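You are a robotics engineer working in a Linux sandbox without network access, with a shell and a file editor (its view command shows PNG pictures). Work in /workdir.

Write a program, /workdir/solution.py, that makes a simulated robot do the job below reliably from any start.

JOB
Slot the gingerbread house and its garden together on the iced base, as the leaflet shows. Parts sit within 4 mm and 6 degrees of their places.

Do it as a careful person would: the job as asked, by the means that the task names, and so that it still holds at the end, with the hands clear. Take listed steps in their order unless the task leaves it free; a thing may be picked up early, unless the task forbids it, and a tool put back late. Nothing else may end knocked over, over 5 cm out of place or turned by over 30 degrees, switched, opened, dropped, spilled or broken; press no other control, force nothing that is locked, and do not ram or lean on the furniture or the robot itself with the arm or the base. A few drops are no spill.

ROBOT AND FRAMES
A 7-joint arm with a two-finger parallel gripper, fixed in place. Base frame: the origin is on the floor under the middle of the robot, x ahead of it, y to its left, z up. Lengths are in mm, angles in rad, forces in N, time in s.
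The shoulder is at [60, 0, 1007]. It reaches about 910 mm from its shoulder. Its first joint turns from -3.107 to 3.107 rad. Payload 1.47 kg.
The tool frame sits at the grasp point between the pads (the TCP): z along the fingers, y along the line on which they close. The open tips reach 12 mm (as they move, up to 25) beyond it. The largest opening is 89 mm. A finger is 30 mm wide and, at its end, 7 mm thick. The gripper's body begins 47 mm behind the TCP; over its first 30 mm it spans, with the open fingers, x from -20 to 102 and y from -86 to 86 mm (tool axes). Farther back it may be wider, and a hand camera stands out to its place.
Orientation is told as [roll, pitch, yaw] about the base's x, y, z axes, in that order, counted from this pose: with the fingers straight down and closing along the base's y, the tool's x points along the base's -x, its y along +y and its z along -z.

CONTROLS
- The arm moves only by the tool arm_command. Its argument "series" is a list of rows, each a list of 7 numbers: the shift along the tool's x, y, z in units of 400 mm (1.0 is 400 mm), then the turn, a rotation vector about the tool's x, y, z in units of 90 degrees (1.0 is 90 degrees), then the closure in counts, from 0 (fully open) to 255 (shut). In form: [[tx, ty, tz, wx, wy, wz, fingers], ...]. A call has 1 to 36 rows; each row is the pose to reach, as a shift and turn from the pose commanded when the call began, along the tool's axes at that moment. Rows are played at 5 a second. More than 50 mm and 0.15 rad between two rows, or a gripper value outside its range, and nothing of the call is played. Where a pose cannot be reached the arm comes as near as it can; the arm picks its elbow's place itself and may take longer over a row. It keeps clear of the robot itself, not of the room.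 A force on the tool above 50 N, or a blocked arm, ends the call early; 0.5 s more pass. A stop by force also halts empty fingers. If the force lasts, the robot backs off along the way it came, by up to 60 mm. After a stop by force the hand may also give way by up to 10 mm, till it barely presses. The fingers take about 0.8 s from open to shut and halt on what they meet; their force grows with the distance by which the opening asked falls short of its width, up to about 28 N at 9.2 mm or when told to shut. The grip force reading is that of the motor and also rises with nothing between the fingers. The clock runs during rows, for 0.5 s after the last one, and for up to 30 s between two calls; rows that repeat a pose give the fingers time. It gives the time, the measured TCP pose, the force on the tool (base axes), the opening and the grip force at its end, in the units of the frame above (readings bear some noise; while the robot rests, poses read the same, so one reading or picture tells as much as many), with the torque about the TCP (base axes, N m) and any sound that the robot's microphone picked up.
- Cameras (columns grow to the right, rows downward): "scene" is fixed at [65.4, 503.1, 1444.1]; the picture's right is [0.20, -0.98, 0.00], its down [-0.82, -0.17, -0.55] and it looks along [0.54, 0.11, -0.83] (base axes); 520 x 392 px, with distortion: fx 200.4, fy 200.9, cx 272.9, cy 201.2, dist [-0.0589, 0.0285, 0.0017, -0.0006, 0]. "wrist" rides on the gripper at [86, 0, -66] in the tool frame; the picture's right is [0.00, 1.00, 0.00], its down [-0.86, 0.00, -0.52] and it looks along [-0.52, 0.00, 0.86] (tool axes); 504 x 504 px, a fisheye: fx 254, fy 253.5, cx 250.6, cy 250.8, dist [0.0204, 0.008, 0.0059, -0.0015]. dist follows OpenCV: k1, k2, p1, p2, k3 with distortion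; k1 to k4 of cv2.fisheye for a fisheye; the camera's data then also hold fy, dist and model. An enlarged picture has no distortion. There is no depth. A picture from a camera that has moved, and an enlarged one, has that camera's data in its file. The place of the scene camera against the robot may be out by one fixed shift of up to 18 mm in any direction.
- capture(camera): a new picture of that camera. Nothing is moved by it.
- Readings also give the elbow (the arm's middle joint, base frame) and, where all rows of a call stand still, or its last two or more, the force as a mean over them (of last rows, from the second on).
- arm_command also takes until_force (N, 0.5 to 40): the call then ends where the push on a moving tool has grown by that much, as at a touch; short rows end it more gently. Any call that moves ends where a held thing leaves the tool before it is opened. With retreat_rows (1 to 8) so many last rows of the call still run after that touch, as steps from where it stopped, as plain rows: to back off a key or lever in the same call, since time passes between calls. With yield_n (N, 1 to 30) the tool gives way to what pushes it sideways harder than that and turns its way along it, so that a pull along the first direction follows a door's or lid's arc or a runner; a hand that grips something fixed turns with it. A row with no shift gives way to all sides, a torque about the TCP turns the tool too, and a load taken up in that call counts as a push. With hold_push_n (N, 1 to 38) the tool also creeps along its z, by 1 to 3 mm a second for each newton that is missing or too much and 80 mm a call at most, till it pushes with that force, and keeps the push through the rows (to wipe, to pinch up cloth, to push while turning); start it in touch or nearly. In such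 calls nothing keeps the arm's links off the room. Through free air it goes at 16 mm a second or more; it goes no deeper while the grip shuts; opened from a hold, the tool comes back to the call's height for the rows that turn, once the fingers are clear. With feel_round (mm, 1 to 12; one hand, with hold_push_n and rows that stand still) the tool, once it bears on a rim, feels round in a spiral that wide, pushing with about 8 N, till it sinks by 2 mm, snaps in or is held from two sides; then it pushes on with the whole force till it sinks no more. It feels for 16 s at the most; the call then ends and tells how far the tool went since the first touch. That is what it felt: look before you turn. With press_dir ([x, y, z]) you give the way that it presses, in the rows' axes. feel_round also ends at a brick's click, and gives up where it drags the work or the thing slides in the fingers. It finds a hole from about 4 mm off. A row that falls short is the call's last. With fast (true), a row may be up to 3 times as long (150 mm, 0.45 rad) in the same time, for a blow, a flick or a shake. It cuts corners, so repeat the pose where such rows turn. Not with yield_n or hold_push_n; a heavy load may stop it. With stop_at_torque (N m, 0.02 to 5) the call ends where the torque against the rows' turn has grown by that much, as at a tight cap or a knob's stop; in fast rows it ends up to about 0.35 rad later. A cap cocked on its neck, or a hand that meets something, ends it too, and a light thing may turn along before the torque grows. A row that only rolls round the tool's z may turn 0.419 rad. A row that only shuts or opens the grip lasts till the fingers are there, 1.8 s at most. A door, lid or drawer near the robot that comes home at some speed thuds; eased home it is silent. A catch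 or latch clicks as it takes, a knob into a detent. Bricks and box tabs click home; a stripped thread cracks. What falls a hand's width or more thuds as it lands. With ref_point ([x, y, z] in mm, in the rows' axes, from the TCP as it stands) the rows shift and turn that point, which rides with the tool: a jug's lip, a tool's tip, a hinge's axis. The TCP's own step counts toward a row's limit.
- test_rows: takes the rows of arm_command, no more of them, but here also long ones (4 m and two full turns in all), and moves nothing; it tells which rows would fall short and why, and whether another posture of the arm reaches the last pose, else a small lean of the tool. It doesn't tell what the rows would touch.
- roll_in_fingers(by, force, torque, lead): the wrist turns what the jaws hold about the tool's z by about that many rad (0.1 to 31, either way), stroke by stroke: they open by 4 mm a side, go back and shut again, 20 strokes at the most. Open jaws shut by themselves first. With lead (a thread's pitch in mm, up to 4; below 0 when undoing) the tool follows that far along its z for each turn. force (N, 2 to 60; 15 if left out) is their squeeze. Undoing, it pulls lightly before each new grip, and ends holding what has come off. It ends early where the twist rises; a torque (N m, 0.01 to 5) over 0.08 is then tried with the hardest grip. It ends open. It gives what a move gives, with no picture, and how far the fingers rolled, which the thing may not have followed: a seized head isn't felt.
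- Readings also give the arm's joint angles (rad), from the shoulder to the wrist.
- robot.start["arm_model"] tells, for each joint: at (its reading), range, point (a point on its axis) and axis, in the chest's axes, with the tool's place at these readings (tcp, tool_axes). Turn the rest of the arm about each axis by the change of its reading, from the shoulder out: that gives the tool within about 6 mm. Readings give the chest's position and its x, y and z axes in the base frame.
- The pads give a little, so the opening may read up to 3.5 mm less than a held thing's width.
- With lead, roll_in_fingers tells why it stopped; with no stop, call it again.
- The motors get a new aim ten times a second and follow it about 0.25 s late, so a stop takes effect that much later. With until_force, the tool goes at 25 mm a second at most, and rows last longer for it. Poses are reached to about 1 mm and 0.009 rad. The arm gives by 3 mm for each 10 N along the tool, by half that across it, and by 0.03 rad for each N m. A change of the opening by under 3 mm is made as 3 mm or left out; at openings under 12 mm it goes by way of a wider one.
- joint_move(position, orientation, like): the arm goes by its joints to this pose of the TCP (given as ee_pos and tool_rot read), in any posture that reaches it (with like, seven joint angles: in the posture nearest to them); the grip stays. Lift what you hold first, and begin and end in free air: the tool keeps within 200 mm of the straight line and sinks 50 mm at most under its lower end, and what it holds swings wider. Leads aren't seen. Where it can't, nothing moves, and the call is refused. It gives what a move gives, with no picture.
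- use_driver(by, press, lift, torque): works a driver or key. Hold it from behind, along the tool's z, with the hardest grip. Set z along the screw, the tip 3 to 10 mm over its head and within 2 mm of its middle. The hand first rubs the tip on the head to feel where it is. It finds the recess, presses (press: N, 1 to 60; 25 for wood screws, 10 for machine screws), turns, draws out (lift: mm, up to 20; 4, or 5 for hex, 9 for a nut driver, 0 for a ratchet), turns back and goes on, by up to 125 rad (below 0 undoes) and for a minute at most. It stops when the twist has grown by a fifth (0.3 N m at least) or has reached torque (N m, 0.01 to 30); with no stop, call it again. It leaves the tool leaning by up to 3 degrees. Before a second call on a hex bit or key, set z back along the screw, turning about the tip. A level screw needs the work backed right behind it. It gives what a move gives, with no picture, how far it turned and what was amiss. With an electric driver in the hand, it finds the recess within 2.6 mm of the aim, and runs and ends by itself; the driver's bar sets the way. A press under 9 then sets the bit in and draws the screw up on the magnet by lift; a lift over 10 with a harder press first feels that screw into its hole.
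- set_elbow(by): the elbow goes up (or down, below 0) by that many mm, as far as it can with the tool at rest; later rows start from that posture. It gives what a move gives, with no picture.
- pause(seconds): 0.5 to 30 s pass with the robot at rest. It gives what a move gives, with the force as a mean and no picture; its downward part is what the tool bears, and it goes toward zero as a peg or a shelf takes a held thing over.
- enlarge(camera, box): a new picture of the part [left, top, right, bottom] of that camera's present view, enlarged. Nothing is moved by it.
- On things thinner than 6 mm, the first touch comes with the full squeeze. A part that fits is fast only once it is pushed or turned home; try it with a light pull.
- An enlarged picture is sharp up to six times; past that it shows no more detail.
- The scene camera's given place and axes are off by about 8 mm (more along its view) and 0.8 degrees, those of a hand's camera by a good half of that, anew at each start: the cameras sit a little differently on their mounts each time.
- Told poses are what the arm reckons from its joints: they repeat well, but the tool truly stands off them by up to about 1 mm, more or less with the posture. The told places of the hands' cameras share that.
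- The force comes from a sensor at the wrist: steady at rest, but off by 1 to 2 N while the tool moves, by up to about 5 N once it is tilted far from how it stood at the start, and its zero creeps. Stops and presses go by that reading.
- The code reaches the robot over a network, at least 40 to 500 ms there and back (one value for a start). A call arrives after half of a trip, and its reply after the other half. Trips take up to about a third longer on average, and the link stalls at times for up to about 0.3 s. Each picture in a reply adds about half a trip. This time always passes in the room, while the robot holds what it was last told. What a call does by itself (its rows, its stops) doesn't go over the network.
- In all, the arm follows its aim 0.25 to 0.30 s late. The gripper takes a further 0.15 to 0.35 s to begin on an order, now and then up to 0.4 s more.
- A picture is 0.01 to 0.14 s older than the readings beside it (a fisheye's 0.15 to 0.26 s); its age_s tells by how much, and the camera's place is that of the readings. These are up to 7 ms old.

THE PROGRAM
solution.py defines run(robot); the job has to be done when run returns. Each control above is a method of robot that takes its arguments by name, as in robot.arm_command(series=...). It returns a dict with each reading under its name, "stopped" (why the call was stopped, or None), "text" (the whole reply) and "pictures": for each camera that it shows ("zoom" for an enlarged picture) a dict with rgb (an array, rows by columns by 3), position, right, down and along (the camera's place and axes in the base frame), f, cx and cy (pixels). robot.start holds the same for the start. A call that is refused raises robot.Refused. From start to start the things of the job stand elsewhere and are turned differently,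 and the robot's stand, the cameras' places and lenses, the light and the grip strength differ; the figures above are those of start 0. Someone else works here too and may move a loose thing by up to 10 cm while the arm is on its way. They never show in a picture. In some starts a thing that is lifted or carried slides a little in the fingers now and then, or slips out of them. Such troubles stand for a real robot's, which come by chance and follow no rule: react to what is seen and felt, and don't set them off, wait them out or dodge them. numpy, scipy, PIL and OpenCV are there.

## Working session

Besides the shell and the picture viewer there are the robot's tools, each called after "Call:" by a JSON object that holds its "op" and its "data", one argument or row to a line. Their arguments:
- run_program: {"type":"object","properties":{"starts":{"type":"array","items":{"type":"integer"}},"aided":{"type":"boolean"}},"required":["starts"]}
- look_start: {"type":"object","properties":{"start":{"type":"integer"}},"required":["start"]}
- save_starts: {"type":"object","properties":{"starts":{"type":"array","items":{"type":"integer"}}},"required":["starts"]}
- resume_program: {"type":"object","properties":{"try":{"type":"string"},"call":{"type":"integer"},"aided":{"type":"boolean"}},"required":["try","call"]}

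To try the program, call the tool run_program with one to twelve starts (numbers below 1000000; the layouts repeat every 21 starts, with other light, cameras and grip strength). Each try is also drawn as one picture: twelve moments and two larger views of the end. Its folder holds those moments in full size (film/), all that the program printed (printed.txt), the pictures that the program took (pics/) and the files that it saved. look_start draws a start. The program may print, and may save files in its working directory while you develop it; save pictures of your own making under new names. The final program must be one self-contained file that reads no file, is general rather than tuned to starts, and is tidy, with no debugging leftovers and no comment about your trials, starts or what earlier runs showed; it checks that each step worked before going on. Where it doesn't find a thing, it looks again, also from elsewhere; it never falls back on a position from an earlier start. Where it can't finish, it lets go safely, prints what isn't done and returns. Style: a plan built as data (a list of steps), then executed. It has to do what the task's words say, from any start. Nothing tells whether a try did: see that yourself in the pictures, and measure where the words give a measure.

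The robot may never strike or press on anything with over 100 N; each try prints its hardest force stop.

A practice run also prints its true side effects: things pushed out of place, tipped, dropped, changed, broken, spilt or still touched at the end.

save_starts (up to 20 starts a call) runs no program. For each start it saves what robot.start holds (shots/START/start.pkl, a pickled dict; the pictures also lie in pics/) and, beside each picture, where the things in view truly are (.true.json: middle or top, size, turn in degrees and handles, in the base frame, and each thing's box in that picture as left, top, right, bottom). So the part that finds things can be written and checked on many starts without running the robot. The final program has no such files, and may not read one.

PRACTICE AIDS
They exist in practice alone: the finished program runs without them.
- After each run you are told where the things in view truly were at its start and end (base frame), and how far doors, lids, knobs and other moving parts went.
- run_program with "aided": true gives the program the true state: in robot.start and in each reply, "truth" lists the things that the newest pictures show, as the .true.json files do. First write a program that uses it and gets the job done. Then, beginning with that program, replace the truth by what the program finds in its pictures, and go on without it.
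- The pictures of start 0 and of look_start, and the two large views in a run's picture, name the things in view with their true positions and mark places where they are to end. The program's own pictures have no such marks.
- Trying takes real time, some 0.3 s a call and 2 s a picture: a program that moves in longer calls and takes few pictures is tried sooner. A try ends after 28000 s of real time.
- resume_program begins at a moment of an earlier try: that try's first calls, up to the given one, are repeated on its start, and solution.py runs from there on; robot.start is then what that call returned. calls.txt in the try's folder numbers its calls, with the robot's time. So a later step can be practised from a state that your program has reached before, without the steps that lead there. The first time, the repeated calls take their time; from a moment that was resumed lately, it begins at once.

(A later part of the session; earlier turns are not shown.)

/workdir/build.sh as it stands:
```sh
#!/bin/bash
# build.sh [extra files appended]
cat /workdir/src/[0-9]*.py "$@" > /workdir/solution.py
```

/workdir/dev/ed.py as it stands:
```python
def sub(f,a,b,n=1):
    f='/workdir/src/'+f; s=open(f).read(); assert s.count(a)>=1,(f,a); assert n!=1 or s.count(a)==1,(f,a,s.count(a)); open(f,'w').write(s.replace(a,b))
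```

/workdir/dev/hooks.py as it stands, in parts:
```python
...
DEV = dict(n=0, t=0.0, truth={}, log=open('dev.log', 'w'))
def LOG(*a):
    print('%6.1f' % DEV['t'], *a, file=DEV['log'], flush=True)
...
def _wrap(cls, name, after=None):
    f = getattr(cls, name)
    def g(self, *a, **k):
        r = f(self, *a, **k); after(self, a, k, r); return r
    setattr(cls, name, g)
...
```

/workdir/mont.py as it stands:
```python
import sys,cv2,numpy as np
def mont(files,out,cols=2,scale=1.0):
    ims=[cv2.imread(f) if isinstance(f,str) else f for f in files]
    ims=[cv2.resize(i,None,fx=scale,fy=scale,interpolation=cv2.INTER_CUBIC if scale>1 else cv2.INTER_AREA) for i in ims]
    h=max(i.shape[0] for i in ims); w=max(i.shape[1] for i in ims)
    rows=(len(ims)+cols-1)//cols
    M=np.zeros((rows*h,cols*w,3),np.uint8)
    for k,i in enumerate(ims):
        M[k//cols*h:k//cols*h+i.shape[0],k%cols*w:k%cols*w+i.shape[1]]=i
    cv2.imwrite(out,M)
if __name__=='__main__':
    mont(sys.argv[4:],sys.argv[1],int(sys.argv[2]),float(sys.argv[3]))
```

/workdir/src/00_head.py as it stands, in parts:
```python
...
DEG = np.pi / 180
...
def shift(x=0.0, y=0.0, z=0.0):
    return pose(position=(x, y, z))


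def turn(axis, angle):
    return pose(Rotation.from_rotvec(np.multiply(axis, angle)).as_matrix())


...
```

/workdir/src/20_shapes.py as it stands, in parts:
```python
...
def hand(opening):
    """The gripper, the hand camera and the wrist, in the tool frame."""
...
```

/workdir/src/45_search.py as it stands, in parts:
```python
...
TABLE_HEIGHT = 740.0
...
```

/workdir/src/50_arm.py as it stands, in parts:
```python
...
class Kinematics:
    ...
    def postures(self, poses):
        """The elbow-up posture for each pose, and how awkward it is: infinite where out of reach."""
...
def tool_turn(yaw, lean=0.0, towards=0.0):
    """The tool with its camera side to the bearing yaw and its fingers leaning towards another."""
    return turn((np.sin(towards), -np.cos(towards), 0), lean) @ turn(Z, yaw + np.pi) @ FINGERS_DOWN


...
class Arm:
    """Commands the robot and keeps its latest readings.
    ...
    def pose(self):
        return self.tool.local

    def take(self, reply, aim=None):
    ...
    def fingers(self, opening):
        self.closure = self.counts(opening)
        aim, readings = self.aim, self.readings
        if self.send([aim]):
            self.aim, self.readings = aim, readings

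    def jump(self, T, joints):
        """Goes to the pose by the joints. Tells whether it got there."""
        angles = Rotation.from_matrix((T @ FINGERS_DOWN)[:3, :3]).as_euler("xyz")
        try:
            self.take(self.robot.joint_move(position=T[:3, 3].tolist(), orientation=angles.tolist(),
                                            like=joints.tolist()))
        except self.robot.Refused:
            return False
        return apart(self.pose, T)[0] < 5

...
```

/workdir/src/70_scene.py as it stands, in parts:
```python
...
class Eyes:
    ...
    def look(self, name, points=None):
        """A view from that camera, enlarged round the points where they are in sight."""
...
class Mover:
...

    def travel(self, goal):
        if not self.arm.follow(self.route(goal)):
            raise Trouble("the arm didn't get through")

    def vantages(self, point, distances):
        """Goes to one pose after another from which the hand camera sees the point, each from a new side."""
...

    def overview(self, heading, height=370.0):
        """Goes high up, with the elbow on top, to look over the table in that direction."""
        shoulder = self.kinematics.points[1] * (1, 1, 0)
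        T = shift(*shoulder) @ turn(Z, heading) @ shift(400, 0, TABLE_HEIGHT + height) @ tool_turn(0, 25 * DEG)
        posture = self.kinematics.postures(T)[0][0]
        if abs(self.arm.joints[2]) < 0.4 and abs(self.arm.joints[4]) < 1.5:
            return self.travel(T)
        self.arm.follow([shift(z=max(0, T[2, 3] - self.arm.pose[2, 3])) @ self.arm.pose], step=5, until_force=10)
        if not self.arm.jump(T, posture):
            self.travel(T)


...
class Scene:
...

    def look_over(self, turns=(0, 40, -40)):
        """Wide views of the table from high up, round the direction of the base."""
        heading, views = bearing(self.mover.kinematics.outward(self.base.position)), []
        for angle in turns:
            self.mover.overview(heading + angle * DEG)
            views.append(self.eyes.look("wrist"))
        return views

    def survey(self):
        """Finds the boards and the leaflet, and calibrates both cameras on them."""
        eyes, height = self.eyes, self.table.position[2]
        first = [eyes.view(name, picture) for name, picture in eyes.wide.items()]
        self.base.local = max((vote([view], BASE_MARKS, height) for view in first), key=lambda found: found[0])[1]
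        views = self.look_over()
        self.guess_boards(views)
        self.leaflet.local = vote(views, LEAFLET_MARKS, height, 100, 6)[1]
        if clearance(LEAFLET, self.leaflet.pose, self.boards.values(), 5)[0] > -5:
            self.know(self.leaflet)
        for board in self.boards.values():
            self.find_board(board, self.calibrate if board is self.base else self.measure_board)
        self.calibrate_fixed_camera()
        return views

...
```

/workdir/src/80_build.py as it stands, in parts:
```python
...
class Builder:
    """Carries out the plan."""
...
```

```bash
cd /workdir; cat runs/012_start0/dev.log | cut -c1-220; cat runs/012_start7/dev.log | cut -c1-220
```

```text
   1.8   vote 1 75 0.98 [458. 408.] -51
   1.8   vote 1 75 0.98 [438. 388.] -51
   7.0   guarded True None [0.2, 0.0, -0.1]
  10.8   route [0. 0. 0.] [-0.  0.  0.] 0.0s
  14.2   route [0. 0. 0.] [0. 0. 0.] 0.0s
  20.1   vote 3 75 0.92 [434. 408.] -51
  20.1   vote 3 33 0.73 [266. 672.] -45
  20.1   vote 3 44 0.91 [682. 216.] -45
  20.1   vote 3 48 0.66 [-18. 796.] -156
  20.1   route [0. 0. 0.] [0. 0. 0.] 0.1s
  28.9   fit001 0.3s base 1423/0.93
  28.9         base [ 2.54 -0.38 -6.78 -0.17  0.3   0.37] 
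  28.9   route [ 0. -0.  0.] [0. 0. 0.] 0.1s
  34.4   route [0. 0. 0.] [0. 0. 0.] 0.1s
  45.5   route [-0. -0.  0.] [-0. -0.  0.] 0.1s
  50.0   fit002 1.3s base 5478/0.95
  50.0         base [ 3.87 -1.21  7.45  0.19 -0.38  0.27] 
  50.0         Camera [ 2.84  4.83 -5.81  0.35  0.3  -0.1 ] 
  50.0   route [0. 0. 0.] [0. 0. 0.] 0.1s
  55.4   fit003 0.8s rack 159/0.56 left_side_wall 134/0.92 right_side_wall 141/0.95 door 48/0.68 back_gable 197/0.92 front_gable 205/0.90 left_dark_tree_half 88/0.80 right_dark_tree_half 82/0.82 left_light_tree_half 93/0
  55.4         rack [ 6.79  0.96 -1.72 -0.1  -0.08 -2.14] 
  55.4   route [ 0. -0.  0.] [0. 0. 0.] 0.1s
  62.7   fit004 0.7s tray 356/0.93 left_roof_panel 348/0.87 right_roof_panel 313/0.76 chimney 113/0.59 left_candy_cane 61/0.16 right_candy_cane 62/0.16
  62.7         tray [10.16  3.23 -0.3   0.16 -0.03 -0.81] 
  62.7   vote 1 75 1.14 [458. 408.] -51
  62.7   fit005 3.5s base 3541/1.00 rack 350/0.88 left_side_wall 389/0.96 right_side_wall 212/0.96 door 27/0.96 back_gable 340/0.93 front_gable 211/0.88 left_dark_tree_half 116/0.85 right_dark_tree_half 107/0.85 left_lig
  62.7         Camera [ 3.09 -6.02 28.15 -0.77  0.25 -0.44] 
  62.7   hunches [[695.0, 466.0, 776.0], [579.0, 529.0, 776.0], [819.0, 387.0, 776.0], [650.0, 644.0, 776.0], [341.0, 515.0, 776.0], [514.0, 507.0, 776.0]]
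  62.7   route [0. 0. 0.] [0. 0. 0.] 0.1s
  72.7   route [0. 0. 0.] [0. 0. 0.] 0.1s
  77.8   fit006 0.1s snowman 25/0.11
  77.8         snowman [ 3.33  2.96  0.74 -0.84 -3.72 -0.01] 
  77.8   fit007 0.1s snowman 25/0.10
  77.8         snowman [-2.38 -3.27  1.31  9.55  4.03  0.01] 
  77.8   fit008 0.1s snowman 29/0.12
  77.8         snowman [ 2.83 -2.4  -0.56 -3.32 -5.1  -0.01] 
  80.8   route [0. 0. 0.] [0. 0. 0.] 0.1s
  85.2   fit009 0.1s snowman 32/0.12
  85.2         snowman [-0.37  1.31  0.36 -3.9   1.16  0.01] 
  85.2   fit010 0.1s snowman 17/0.08
  85.2         snowman [-0.07 -1.43 -1.05  8.8  -0.74  0.01] 
  85.2   fit011 0.1s snowman 41/0.15
  85.2         snowman [ 4.42 -3.53  0.94 -3.97 -1.26  0.01] 
  85.2   route [0. 0. 0.] [-0.  0.  0.] 0.1s
  88.7   route [0. 0. 0.] [0. 0. 0.] 0.1s
  93.7   fit012 0.1s snowman 34/0.14
  93.7         snowman [-1.88  9.7   1.13  1.23  4.75  0.  ] 
  93.7   fit013 0.1s snowman 35/0.12
  93.7         snowman [ 1.91 -0.47  1.22 -7.65 -4.16 -0.  ] 
  93.7   fit014 0.1s snowman 39/0.14
  93.7         snowman [-0.46 -0.52  1.43 -7.67  4.2   0.01] 
  93.7   route [0. 0. 0.] [ 0. -0.  0.] 0.1s
  97.8   route [ 0. -0.  0.] [0. 0. 0.] 0.1s
 100.9   fit015 0.1s snowman 14/0.06
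 100.9         snowman [ 1.04  0.28 -0.26  2.3  -2.87 -0.  ] 
 100.9   fit016 0.1s snowman 15/0.07
 100.9         snowman [ 1.41  0.76 -0.31 -0.8  -4.78  0.  ] 
 100.9   fit017 0.1s snowman 28/0.14
 100.9         snowman [-1.96 -0.48 -0.72  7.09  5.72  0.01] 
 100.9   route [0. 0. 0.] [0. 0. 0.] 0.1s
 104.7   route [0. 0. 0.] [0. 0. 0.] 0.1s
 109.8   fit018 0.1s snowman 6/0.07
 109.8         snowman [ 1.11  0.11 -0.12  0.77  0.71  0.  ] 
 109.8   fit019 0.1s snowman 35/0.21
 109.8         snowman [ 3.38 -1.67  0.82  4.47 -9.75 -0.01] 
 109.8   fit020 0.1s snowman 11/0.24
 109.8         snowman [ 1.53 -9.02 -1.29  0.21 -1.28  0.  ] 
 109.8   route [0. 0. 0.] [0. 0. 0.] 0.1s
 116.3   route [0. 0. 0.] [0. 0. 0.] 0.1s
 119.7   route [0. 0. 0.] [0. 0. 0.] 0.1s
 123.3   route [0. 0. 0.] [0. 0. 0.] 0.1s
 132.9   hunches [[833.0, 375.0, 776.0], [575.0, 451.0, 776.0], [532.0, 506.0, 776.0], [693.0, 485.0, 776.0], [630.0, 432.0, 776.0], [562.0, 332.0, 776.0]]
 132.9   route [0. 0. 0.] [-0.  0.  0.] 0.1s
 144.0   route [0. 0. 0.] [0. 0. 0.] 0.1s
 149.1   fit021 0.1s snowman 26/0.12
 149.1         snowman [-0.03 -3.52 -1.95  6.24  4.05  0.01] 
 149.1   fit022 0.1s snowman 13/0.06
 149.1         snowman [-0.69  1.88  0.29 -0.24  1.46  0.01] 
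 149.1   fit023 0.1s snowman 29/0.13
 149.1         snowman [ 1.81  0.94  0.57  4.09 -6.92 -0.  ] 
 149.1   route [ 0. -0.  0.] [0. 0. 0.] 0.1s
 152.7   route [0. 0. 0.] [0. 0. 0.] 0.1s
 157.8   fit024 0.1s snowman 20/0.14
 157.8         snowman [ 0.3   0.06  1.21  7.06 -0.26  0.  ] 
 157.8   fit025 0.1s snowman 36/0.27
 157.8         snowman [ 1.96 -0.5  -1.83  4.8  -8.7   0.03] 
 157.8   fit026 0.1s snowman 8/0.04
 157.8         snowman [-0.06 -1.28  0.62  1.96  0.63 -0.  ] 
 157.8   route [0. 0. 0.] [ 0. -0.  0.] 0.1s
 161.2   route [ 0. -0.  0.] [0. 0. 0.] 0.1s
 166.3   fit027 0.1s snowman 28/0.22
 166.3         snowman [ 0.62 -1.98 -1.93  5.54 -9.35  0.02] 
 166.3   fit028 0.1s snowman 24/0.19
 166.3         snowman [-4.52 -2.   -1.    3.91  7.46 -0.14] 
 166.3   fit029 0.1s snowman 16/0.07
 166.3         snowman [ 1.12 -3.88 -0.03  1.91 -0.68  0.  ] 
 166.3   route [-0.  0.  0.] [0. 0. 0.] 0.1s
 169.8   route [0. 0. 0.] [0. 0. 0.] 0.1s
 174.1   fit030 0.1s snowman 24/0.11
 174.1         snowman [-4.99 -2.14  1.04 -2.43  8.42 -0.  ] 
 174.1   fit031 0.1s snowman 27/0.12
 174.1         snowman [ 5.84  4.16  0.3   3.28 -4.61 -0.01] 
 174.1   fit032 0.1s snowman 37/0.16
 174.1         snowman [  1.66 -11.41  -0.59  -2.79  -0.76   0.01] 
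 176.9   route [0. 0. 0.] [0. 0. 0.] 0.1s
 181.9   fit033 0.1s snowman 62/0.27
 181.9         snowman [ -1.42  -4.3   -0.62 -13.67  -0.21   0.01] 
 181.9   fit034 0.1s snowman 43/0.15
 181.9         snowman [-1.16  4.05  5.28 -2.58 -0.79 -0.  ] 
 181.9   fit035 0.1s snowman 7/0.04
 181.9         snowman [ 1.15  0.24 -1.25 -1.09  1.   -0.  ] 
 181.9   route [0. 0. 0.] [0. 0. 0.] 0.1s
 188.1   route [0. 0. 0.] [0. 0. 0.] 0.1s
 191.8   route [0. 0. 0.] [0. 0. 0.] 0.1s
 196.0   SHORT [-39.36 179.55 -17.91 -10.78  -2.44  24.5 ] [ 2.86 -0.7  -0.54  2.27 -0.49  1.14  0.4 ] t: 196.0
ee_pos: [-140.6, 345.5, 1109.6]
tool_rot: [0.0, 0.393, -1.046]
ft_force: [-0.3, -0.4, 0.0]
ft_torque: [0.03, -0.06, -0.04]
gripper_width: 16.0
grip_force: 0.0
joint angles: [2.861, -0.703, -0
 196.0 TROUBLE the arm didn't get through
 196.0 Traceback (most recent call last):
  File "solution.py", line 1716, in run
    try: _run(robot)
         ~~~~^^^^^^^
  File "solution.py", line 1637, in run
    Builder(robot).build()
    ~~~~~~~~~~~~~~~~~~~~^^
  File "solution.py", line 1631, in build
    self.prepare()
    ~~~~~~~~~~~~^^
  File "solution.py", line 1502, in prepare
    self.scene.find(part, views)
    ~~~~~~~~~~~~~~~^^^^^^^^^^^^^
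  File "solution.py", line 1429, in find
    views = self.look_over(turns)
  File "solution.py", line 1319, in look_over
    self.mover.overview(heading + angle * DEG)
    ~~~~~~~~~~~~~~~~~~~^^^^^^^^^^^^^^^^^^^^^^^
  File "solution.py", line 1271, in overview
    return self.travel(T)
           ~~~~~~~~~~~^^^
  File "solution.py", line 1238, in travel
    raise Trouble("the arm didn't get through")
<run_path>.Trouble: the arm didn't get through

   1.7   vote 1 75 0.89 [466. 392.] -39
   1.7   vote 1 75 1.05 [454. 388.] -39
   1.7   route [0. 0. 0.] [0. 0. 0.] 0.0s
   8.3   route [0. 0. 0.] [-0.  0.  0.] 0.0s
  12.6   guarded True None [0.6, 0.3, -0.1]
  15.0   vote 3 75 0.89 [442. 400.] -39
  15.0   vote 3 33 0.86 [242. 752.] -21
  15.0   vote 3 44 0.92 [726. 188.] -48
  15.0   vote 3 48 0.68 [-14. 796.] -156
  15.0   route [0. 0. 0.] [-0.  0.  0.] 0.1s
  23.7   fit001 0.3s base 1431/0.93
  23.7         base [ 2.2   1.85 -4.14  0.12  0.41 -1.06] 
  23.7   route [-0. -0.  0.] [0. 0. 0.] 0.1s
  28.6   route [-0.  0.  0.] [0. 0. 0.] 0.1s
  32.5   route [-0.  0.  0.] [0. 0. 0.] 0.1s
  41.9   fit002 1.1s base 4594/0.95
  41.9         base [ 6.53 -1.09  5.82 -0.13 -0.61  0.88] 
  41.9         Camera [ 3.37  1.81 -6.08  0.34  0.77 -0.51] 
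  41.9   route [ 0. -0.  0.] [0. 0. 0.] 0.1s
  46.1   fit003 0.9s rack 141/0.64 left_side_wall 218/0.98 right_side_wall 155/0.98 door 43/0.66 back_gable 227/0.89 front_gable 177/0.82 left_dark_tree_half 66/0.53 right_dark_tree_half 25/0.20 left_light_tree_half 107/
  46.1         rack [-1.08  3.81 -0.21  0.28 -0.1   1.07] 
  46.1   route [0. 0. 0.] [0. 0. 0.] 0.1s
  52.4   fit004 0.7s tray 360/0.94 left_roof_panel 288/0.70 right_roof_panel 311/0.75 chimney 106/0.56 left_candy_cane 44/0.12 right_candy_cane 52/0.16
  52.4         tray [12.69  3.34  0.68  0.14 -0.01  0.49] 
  52.4   vote 1 75 1.05 [466. 388.] -39
  52.4   fit005 3.0s base 2452/0.86 rack 185/0.50 left_side_wall 240/0.99 right_side_wall 168/0.73 door 22/0.69 back_gable 216/0.87 front_gable 180/0.72 left_dark_tree_half 80/0.57 right_dark_tree_half 57/0.41 left_light
  52.4         Camera [  7.24 -19.28  26.84  -1.33  -0.23   0.47] 
  52.4   hunches [[674.0, 482.0, 777.0], [550.0, 25.0, 777.0], [573.0, 565.0, 777.0], [731.0, 545.0, 777.0], [293.0, 472.0, 777.0], [783.0, 361.0, 777.0]]
  52.4   route [0. 0. 0.] [0. 0. 0.] 0.1s
  60.5   route [0. 0. 0.] [0. 0. 0.] 0.1s
  65.1   fit006 0.1s snowman 53/0.22
  65.1         snowman [ 0.91 -6.5  -2.28  6.17  4.39  0.01] 
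  65.1   fit007 0.1s snowman 32/0.13
  65.1         snowman [-3.7   0.45  0.25  4.27  3.48  0.  ] 
  65.1   fit008 0.1s snowman 16/0.07
  65.1         snowman [  3.59   7.83  -2.31 -12.99  -0.01   0.03] 
  65.1   route [0. 0. 0.] [0. 0. 0.] 0.1s
  70.0   route [0. 0. 0.] [0. 0. 0.] 0.1s
  74.6   fit009 0.1s snowman 27/0.11
  74.6         snowman [-0.13 -2.06  0.6   0.56  2.08  0.01] 
  74.6   fit010 0.1s snowman 17/0.08
  74.6         snowman [ 3.22 -0.23  3.9   1.16  2.83  0.  ] 
  74.6   fit011 0.1s snowman 10/0.04
  74.6         snowman [ 2.98  0.68 -2.07 -0.42  3.62  0.01] 
  74.6   route [0. 0. 0.] [0. 0. 0.] 0.1s
  80.8   route [0. 0. 0.] [0. 0. 0.] 0.1s
  86.1   fit012 0.1s snowman 27/0.11
  86.1         snowman [ 0.65 -1.51 -1.71  0.47 -2.68  0.02] 
  86.1   fit013 0.1s snowman 35/0.13
  86.1         snowman [  4.61  -0.11  -2.     0.08 -11.96  -0.02] 
  86.1   fit014 0.1s snowman 26/0.09
  86.1         snowman [-4.89 -1.84  0.33  4.55 11.64  0.08] 
  88.8   route [ 0. -0.  0.] [0. 0. 0.] 0.1s
  92.4   fit015 0.1s snowman 33/0.16
  92.4         snowman [ 0.45  4.98 -3.31 -2.89 -5.2  -0.01] 
  92.4   fit016 0.1s snowman 22/0.10
  92.4         snowman [-1.13  1.36 -3.2  -2.1   1.74  0.01] 
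  92.4   fit017 0.1s snowman 21/0.10
  92.4         snowman [ 1.78 -1.03 -2.81 -3.78 -7.55  0.04] 
  92.4   route [0. 0. 0.] [-0.  0.  0.] 0.1s
  97.4   route [0. 0. 0.] [-0.  0.  0.] 0.1s
 102.0   fit018 0.1s snowman 21/0.18
 102.0         snowman [-0.34 -3.48 -2.73  7.99  0.66 -0.  ] 
 102.0   fit019 0.1s snowman 35/0.26
 102.0         snowman [ 0.05 -1.93 -1.93  3.13  7.44  0.06] 
 102.0   fit020 0.1s snowman 20/0.17
 102.0         snowman [ 0.65 -4.72 -2.46  5.02 -7.63 -0.01] 
 111.4   guarded True None [0.2, 0.4, -0.2]
 114.0   route [-0.  0.  0.] [-0.  0.  0.] 0.1s
 117.0   route [0. 0. 0.] [0. 0. 0.] 0.1s
 121.5   guarded True None [-0.2, -0.2, 0.1]
 124.9   hunches [[794.0, 357.0, 777.0], [904.0, 413.0, 777.0], [666.0, 487.0, 777.0], [556.0, 22.0, 777.0], [579.0, 562.0, 777.0], [835.0, 487.0, 777.0]]
 124.9   route [0. 0. 0.] [0. 0. 0.] 0.1s
 133.7   route [0. 0. 0.] [0. 0. 0.] 0.1s
 139.2   fit021 0.1s snowman 33/0.11
 139.2         snowman [ -1.95  -0.73   2.99 -13.94  -0.34   0.  ] 
 139.2   fit022 0.1s snowman 33/0.13
 139.2         snowman [-0.41  5.9   1.79 -2.25  3.45  0.03] 
 139.2   fit023 0.1s snowman 30/0.12
 139.2         snowman [-0.68 -0.89  1.7  -5.93 -2.33 -0.  ] 
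 142.3   route [0. 0. 0.] [0. 0. 0.] 0.1s
 147.8   fit024 0.1s snowman 33/0.15
 147.8         snowman [-5.77 -8.97  3.35  4.    0.51 -0.01] 
 147.8   fit025 0.1s snowman 36/0.12
 147.8         snowman [ 0.48 -0.09 -2.78  5.22 -1.2   0.01] 
 147.8   fit026 0.1s snowman 25/0.11
 147.8         snowman [-4.54  7.63  0.86 -5.01 -6.98  0.  ] 
 147.8   route [0. 0. 0.] [0. 0. 0.] 0.1s
 151.3   route [0. 0. 0.] [0. 0. 0.] 0.1s
 155.2   fit027 0.1s snowman 37/0.17
 155.2         snowman [ 2.47 -1.27  0.59 -5.28 -1.37  0.  ] 
 155.2   fit028 0.1s snowman 40/0.19
 155.2         snowman [ 8.04 -3.2   0.72 -6.21 -9.68  0.04] 
 155.2   fit029 0.1s snowman 27/0.13
 155.2         snowman [1.24 1.24 2.4  6.54 2.31 0.01] 
 155.2   route [0. 0. 0.] [0. 0. 0.] 0.1s
 160.0   route [0. 0. 0.] [ 0. -0.  0.] 0.1s
 164.5   fit030 0.1s snowman 29/0.10
 164.5         snowman [-1.86 -1.05  3.98 10.29 -3.72 -0.02] 
 164.5   fit031 0.1s snowman 13/0.05
 164.5         snowman [-1.75 -1.88  0.64  0.83 -1.42  0.  ] 
 164.5   fit032 0.1s snowman 31/0.10
 164.5         snowman [-1.75  5.74 -1.86 12.19 -2.3  -0.02] 
 164.5   route [0. 0. 0.] [0. 0. 0.] 0.1s
 170.3   route [0. 0. 0.] [0. 0. 0.] 0.1s
 174.7   fit033 0.1s snowman 29/0.11
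 174.7         snowman [ 2.09 -4.55  2.85 -2.18 -0.36 -0.01] 
 174.7   fit034 0.1s snowman 36/0.14
 174.7         snowman [ 0.91  2.88  2.19 -4.52  4.12 -0.  ] 
 174.7   fit035 0.1s snowman 41/0.14
 174.7         snowman [ -1.63  -5.76   0.57 -14.41   7.38  -0.01] 
 184.5   SHORT [ 0.07  8.27 17.12  0.18  0.23  0.22] [ 0.69  0.92 -0.25  0.41  0.63  1.67  0.45] t: 184.5
ee_pos: [555.4, 489.3, 1091.0]
tool_rot: [-0.44, -0.033, -2.928]
ft_force: [0.2, 0.5, 0.0]
ft_torque: [-0.06, 0.02, 0.01]
gripper_width: 15.9
grip_force: 0.0
joint angles: [0.689, 0.918, -0.2
 184.5   guarded False None [0.2, 0.5, 0.0]
 187.4   route [0. 0. 0.] [0. 0. 0.] 0.1s
 190.6   route [0. 0. 0.] [0. 0. 0.] 0.1s
 194.5   SHORT [-31.19 162.18 -13.99  -9.49  -2.82  22.03] [ 3.06 -0.77 -0.64  2.25 -0.61  1.21  0.49] t: 194.5
ee_pos: [-149.2, 341.2, 1109.5]
tool_rot: [-0.002, 0.386, -1.023]
ft_force: [0.2, 0.2, -0.4]
ft_torque: [0.01, 0.01, 0.0]
gripper_width: 15.9
grip_force: 0.1
joint angles: [3.063, -0.77, -0.6
 194.5 TROUBLE the arm didn't get through
 194.5 Traceback (most recent call last):
  File "solution.py", line 1716, in run
    try: _run(robot)
         ~~~~^^^^^^^
  File "solution.py", line 1637, in run
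    Builder(robot).build()
    ~~~~~~~~~~~~~~~~~~~~^^
  File "solution.py", line 1631, in build
    self.prepare()
    ~~~~~~~~~~~~^^
  File "solution.py", line 1502, in prepare
    self.scene.find(part, views)
    ~~~~~~~~~~~~~~~^^^^^^^^^^^^^
  File "solution.py", line 1429, in find
    views = self.look_over(turns)
  File "solution.py", line 1319, in look_over
    self.mover.overview(heading + angle * DEG)
    ~~~~~~~~~~~~~~~~~~~^^^^^^^^^^^^^^^^^^^^^^^
  File "solution.py", line 1271, in overview
    return self.travel(T)
           ~~~~~~~~~~~^^^
  File "solution.py", line 1238, in travel
    raise Trouble("the arm didn't get through")
<run_path>.Trouble: the arm didn't get through
```

```bash
cd /workdir && ls runs/012_start0/pics/*wrist.png | head -4; python3 mont.py v/a.png 4 0.95 $(ls runs/012_start0/pics/*wrist.png | sed -n 2,5p) $(ls runs/012_start7/pics/*wrist.png | sed -n 2,5p)
```

```text
runs/012_start0/pics/000_wrist.png
runs/012_start0/pics/005_wrist.png
runs/012_start0/pics/008_wrist.png
runs/012_start0/pics/012_wrist.png
```

View /workdir/v/a.png

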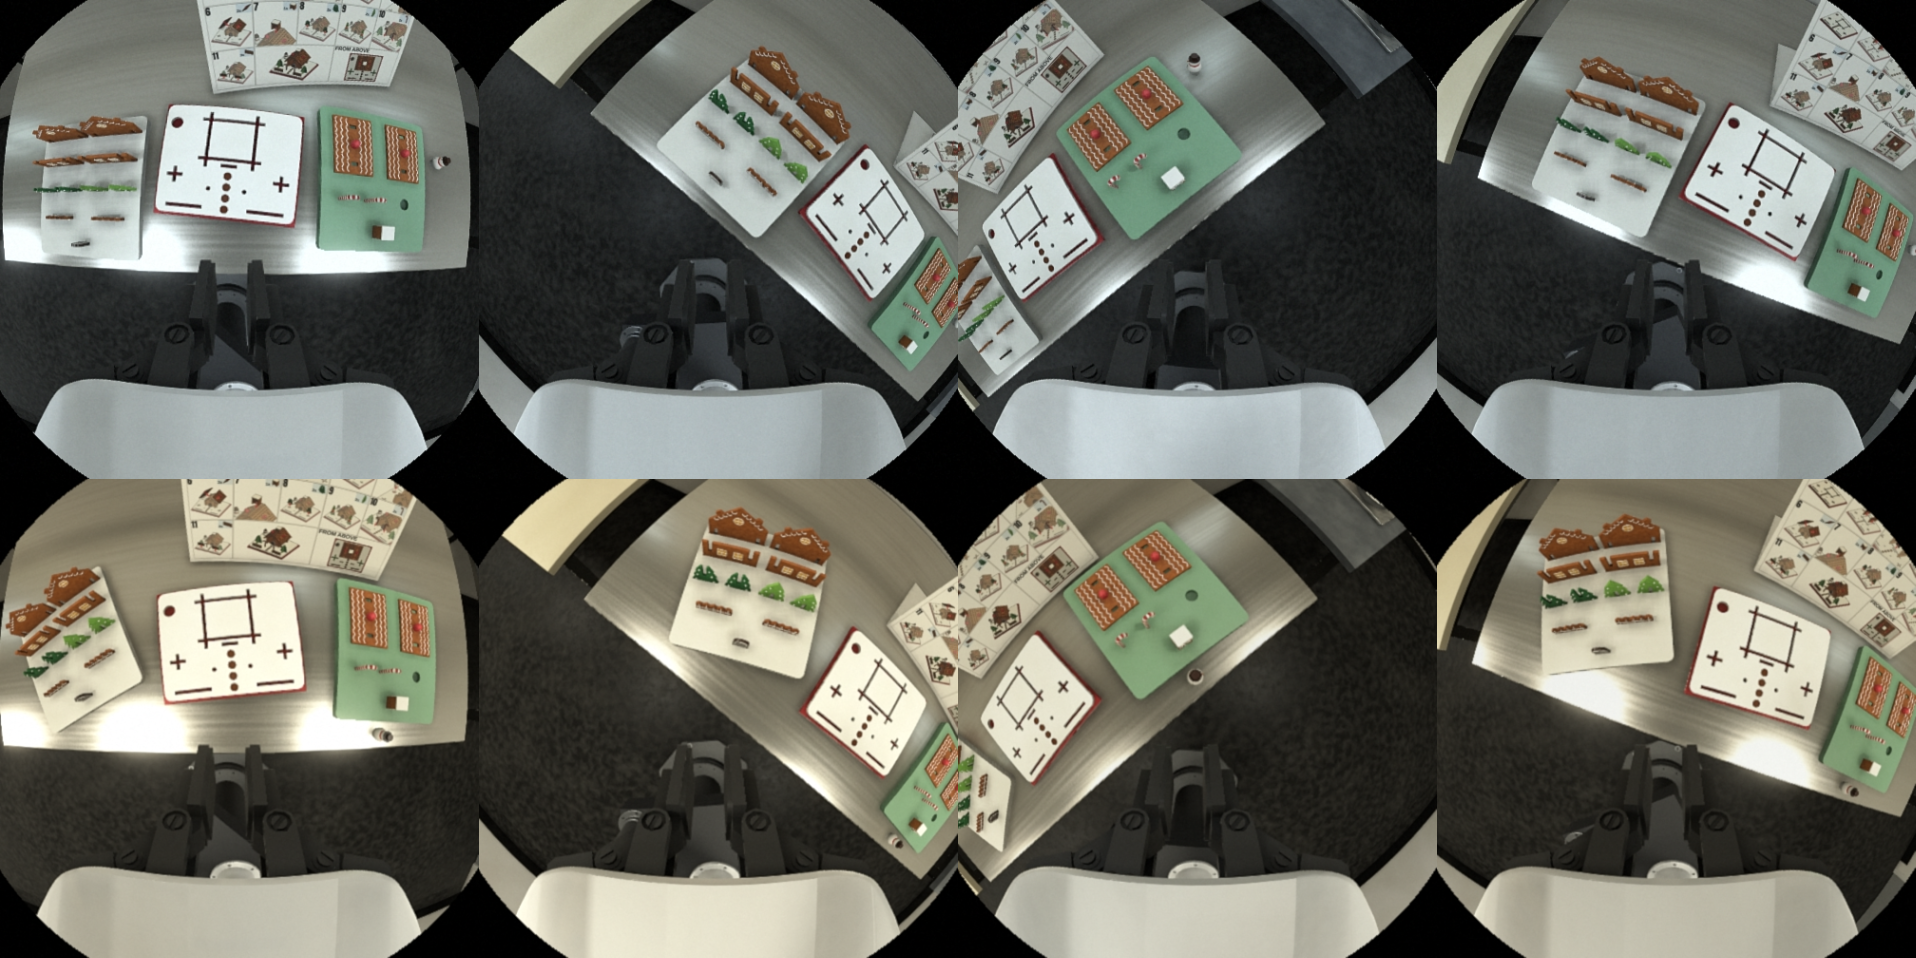

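```bash
cd /workdir && cat > /tmp/e.py <<'E'
exec(open('/workdir/dev/ed.py').read())
s=open('/workdir/src/70_scene.py').read()
a=s.index('    def overview('); b=s.index('# ----',a)
s=s[:a]+'''    def overview(self, heading, lean):
        """Goes high up, to look over the table in that direction."""
        shoulder = self.kinematics.points[1] * (1, 1, 0)
        T = shift(*shoulder) @ turn(Z, heading) @ shift(330 + 160 * lean, 0, TABLE_HEIGHT + 370) @ tool_turn(0, lean)
        if self.arm.pose[2, 3] < TABLE_HEIGHT + 340:
            try:
                return self.travel(T)
            except Trouble:
                pass
        if not self.arm.jump(T, self.kinematics.postures(T)[0][0]):
            self.travel(T)


'''+s[b:]
open('/workdir/src/70_scene.py','w').write(s)
sub('70_scene.py','''    def travel(self, goal):
''','''    def travel(self, goal):
        if abs(self.arm.joints[2]) > 0.3:
            self.arm.raise_elbow()
''')
sub('50_arm.py','''    def jump(self''','''    def raise_elbow(self):
        try:
            self.take(self.robot.set_elbow(by=300))
        except self.robot.Refused:
            pass

    def jump(self''')
sub('70_scene.py','''    def look_over(self, turns=(0, 40, -40)):''','''    def look_over(self, turns, lean=25):''')
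sub('70_scene.py','''self.mover.overview(heading + angle * DEG)''','''self.mover.overview(heading + angle * DEG, lean * DEG)''')
sub('70_scene.py','''        views = self.look_over()
''','''        views = self.look_over((0,), 50) + self.look_over((40, 0, -40))
''')
E
python3 /tmp/e.py
cat >> dev/hooks.py <<'E'
_elbow = Arm.raise_elbow
def _elbow2(self):
    q, t = self.joints, DEV['t']; _elbow(self); LOG('  elbow', q, self.joints, '%.1fs' % (DEV['t'] - t))
Arm.raise_elbow = _elbow2
_wrap(Arm, 'jump', lambda s, a, k, r: LOG('  jump', r, s.joints))
def pack(v): return dict(pic=v.picture, cam='wrist' if v.camera is DEV['B'].scene.eyes.cameras['wrist'] else 'scene', carrier=v.carrier.local, hand=v.hand.local, w=round(DEV['B'].arm.opening))
E
cat > dev/x10.py <<'E'
def run(robot):
    B=Builder(robot); S=B.scene; B.arm.fingers(16); T={}
    def note(r):
        for x in r.get('truth',[]):
            if 'snow' in x['name'] or 'leaf' in x['name']: T[x['name']]=x
        return r
    cap=robot.capture
    class R:
        def capture(s,**k): return note(robot.capture(**k))
        def enlarge(s,**k): return note(robot.enlarge(**k))
    S.eyes.robot=R(); note(robot.start)
    out={}
    try:
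        views=S.survey(); out['wide']=[pack(v) for v in views]+[pack(S.eyes.look('scene'))]
        out['cams']={n:(c.local,c.gains) for n,c in S.eyes.cameras.items()}; out['boards']={n:b.local for n,b in S.boards.items()}
        out['table']=S.table.local; out['close']=[]; out['T']=T
        p=np.array(T['sugar snowman']['centre']); print(T['sugar snowman'],list(T))
        box=p+70*np.array(list(product((-1,1),(-1,1),(-.5,.5))))
        for _ in B.mover.vantages(p,(220,220,220)): out['close'].append(pack(S.eyes.look('wrist',box)))
        out['close'].append(pack(S.eyes.look('scene',box)))
    except Exception as e: LOG(traceback.format_exc()); print('EXC',repr(e))
    pickle.dump(out,open('out.pkl','wb'))
E
./build.sh dev/hooks.py dev/x10.py
```

```text
(no output)
```

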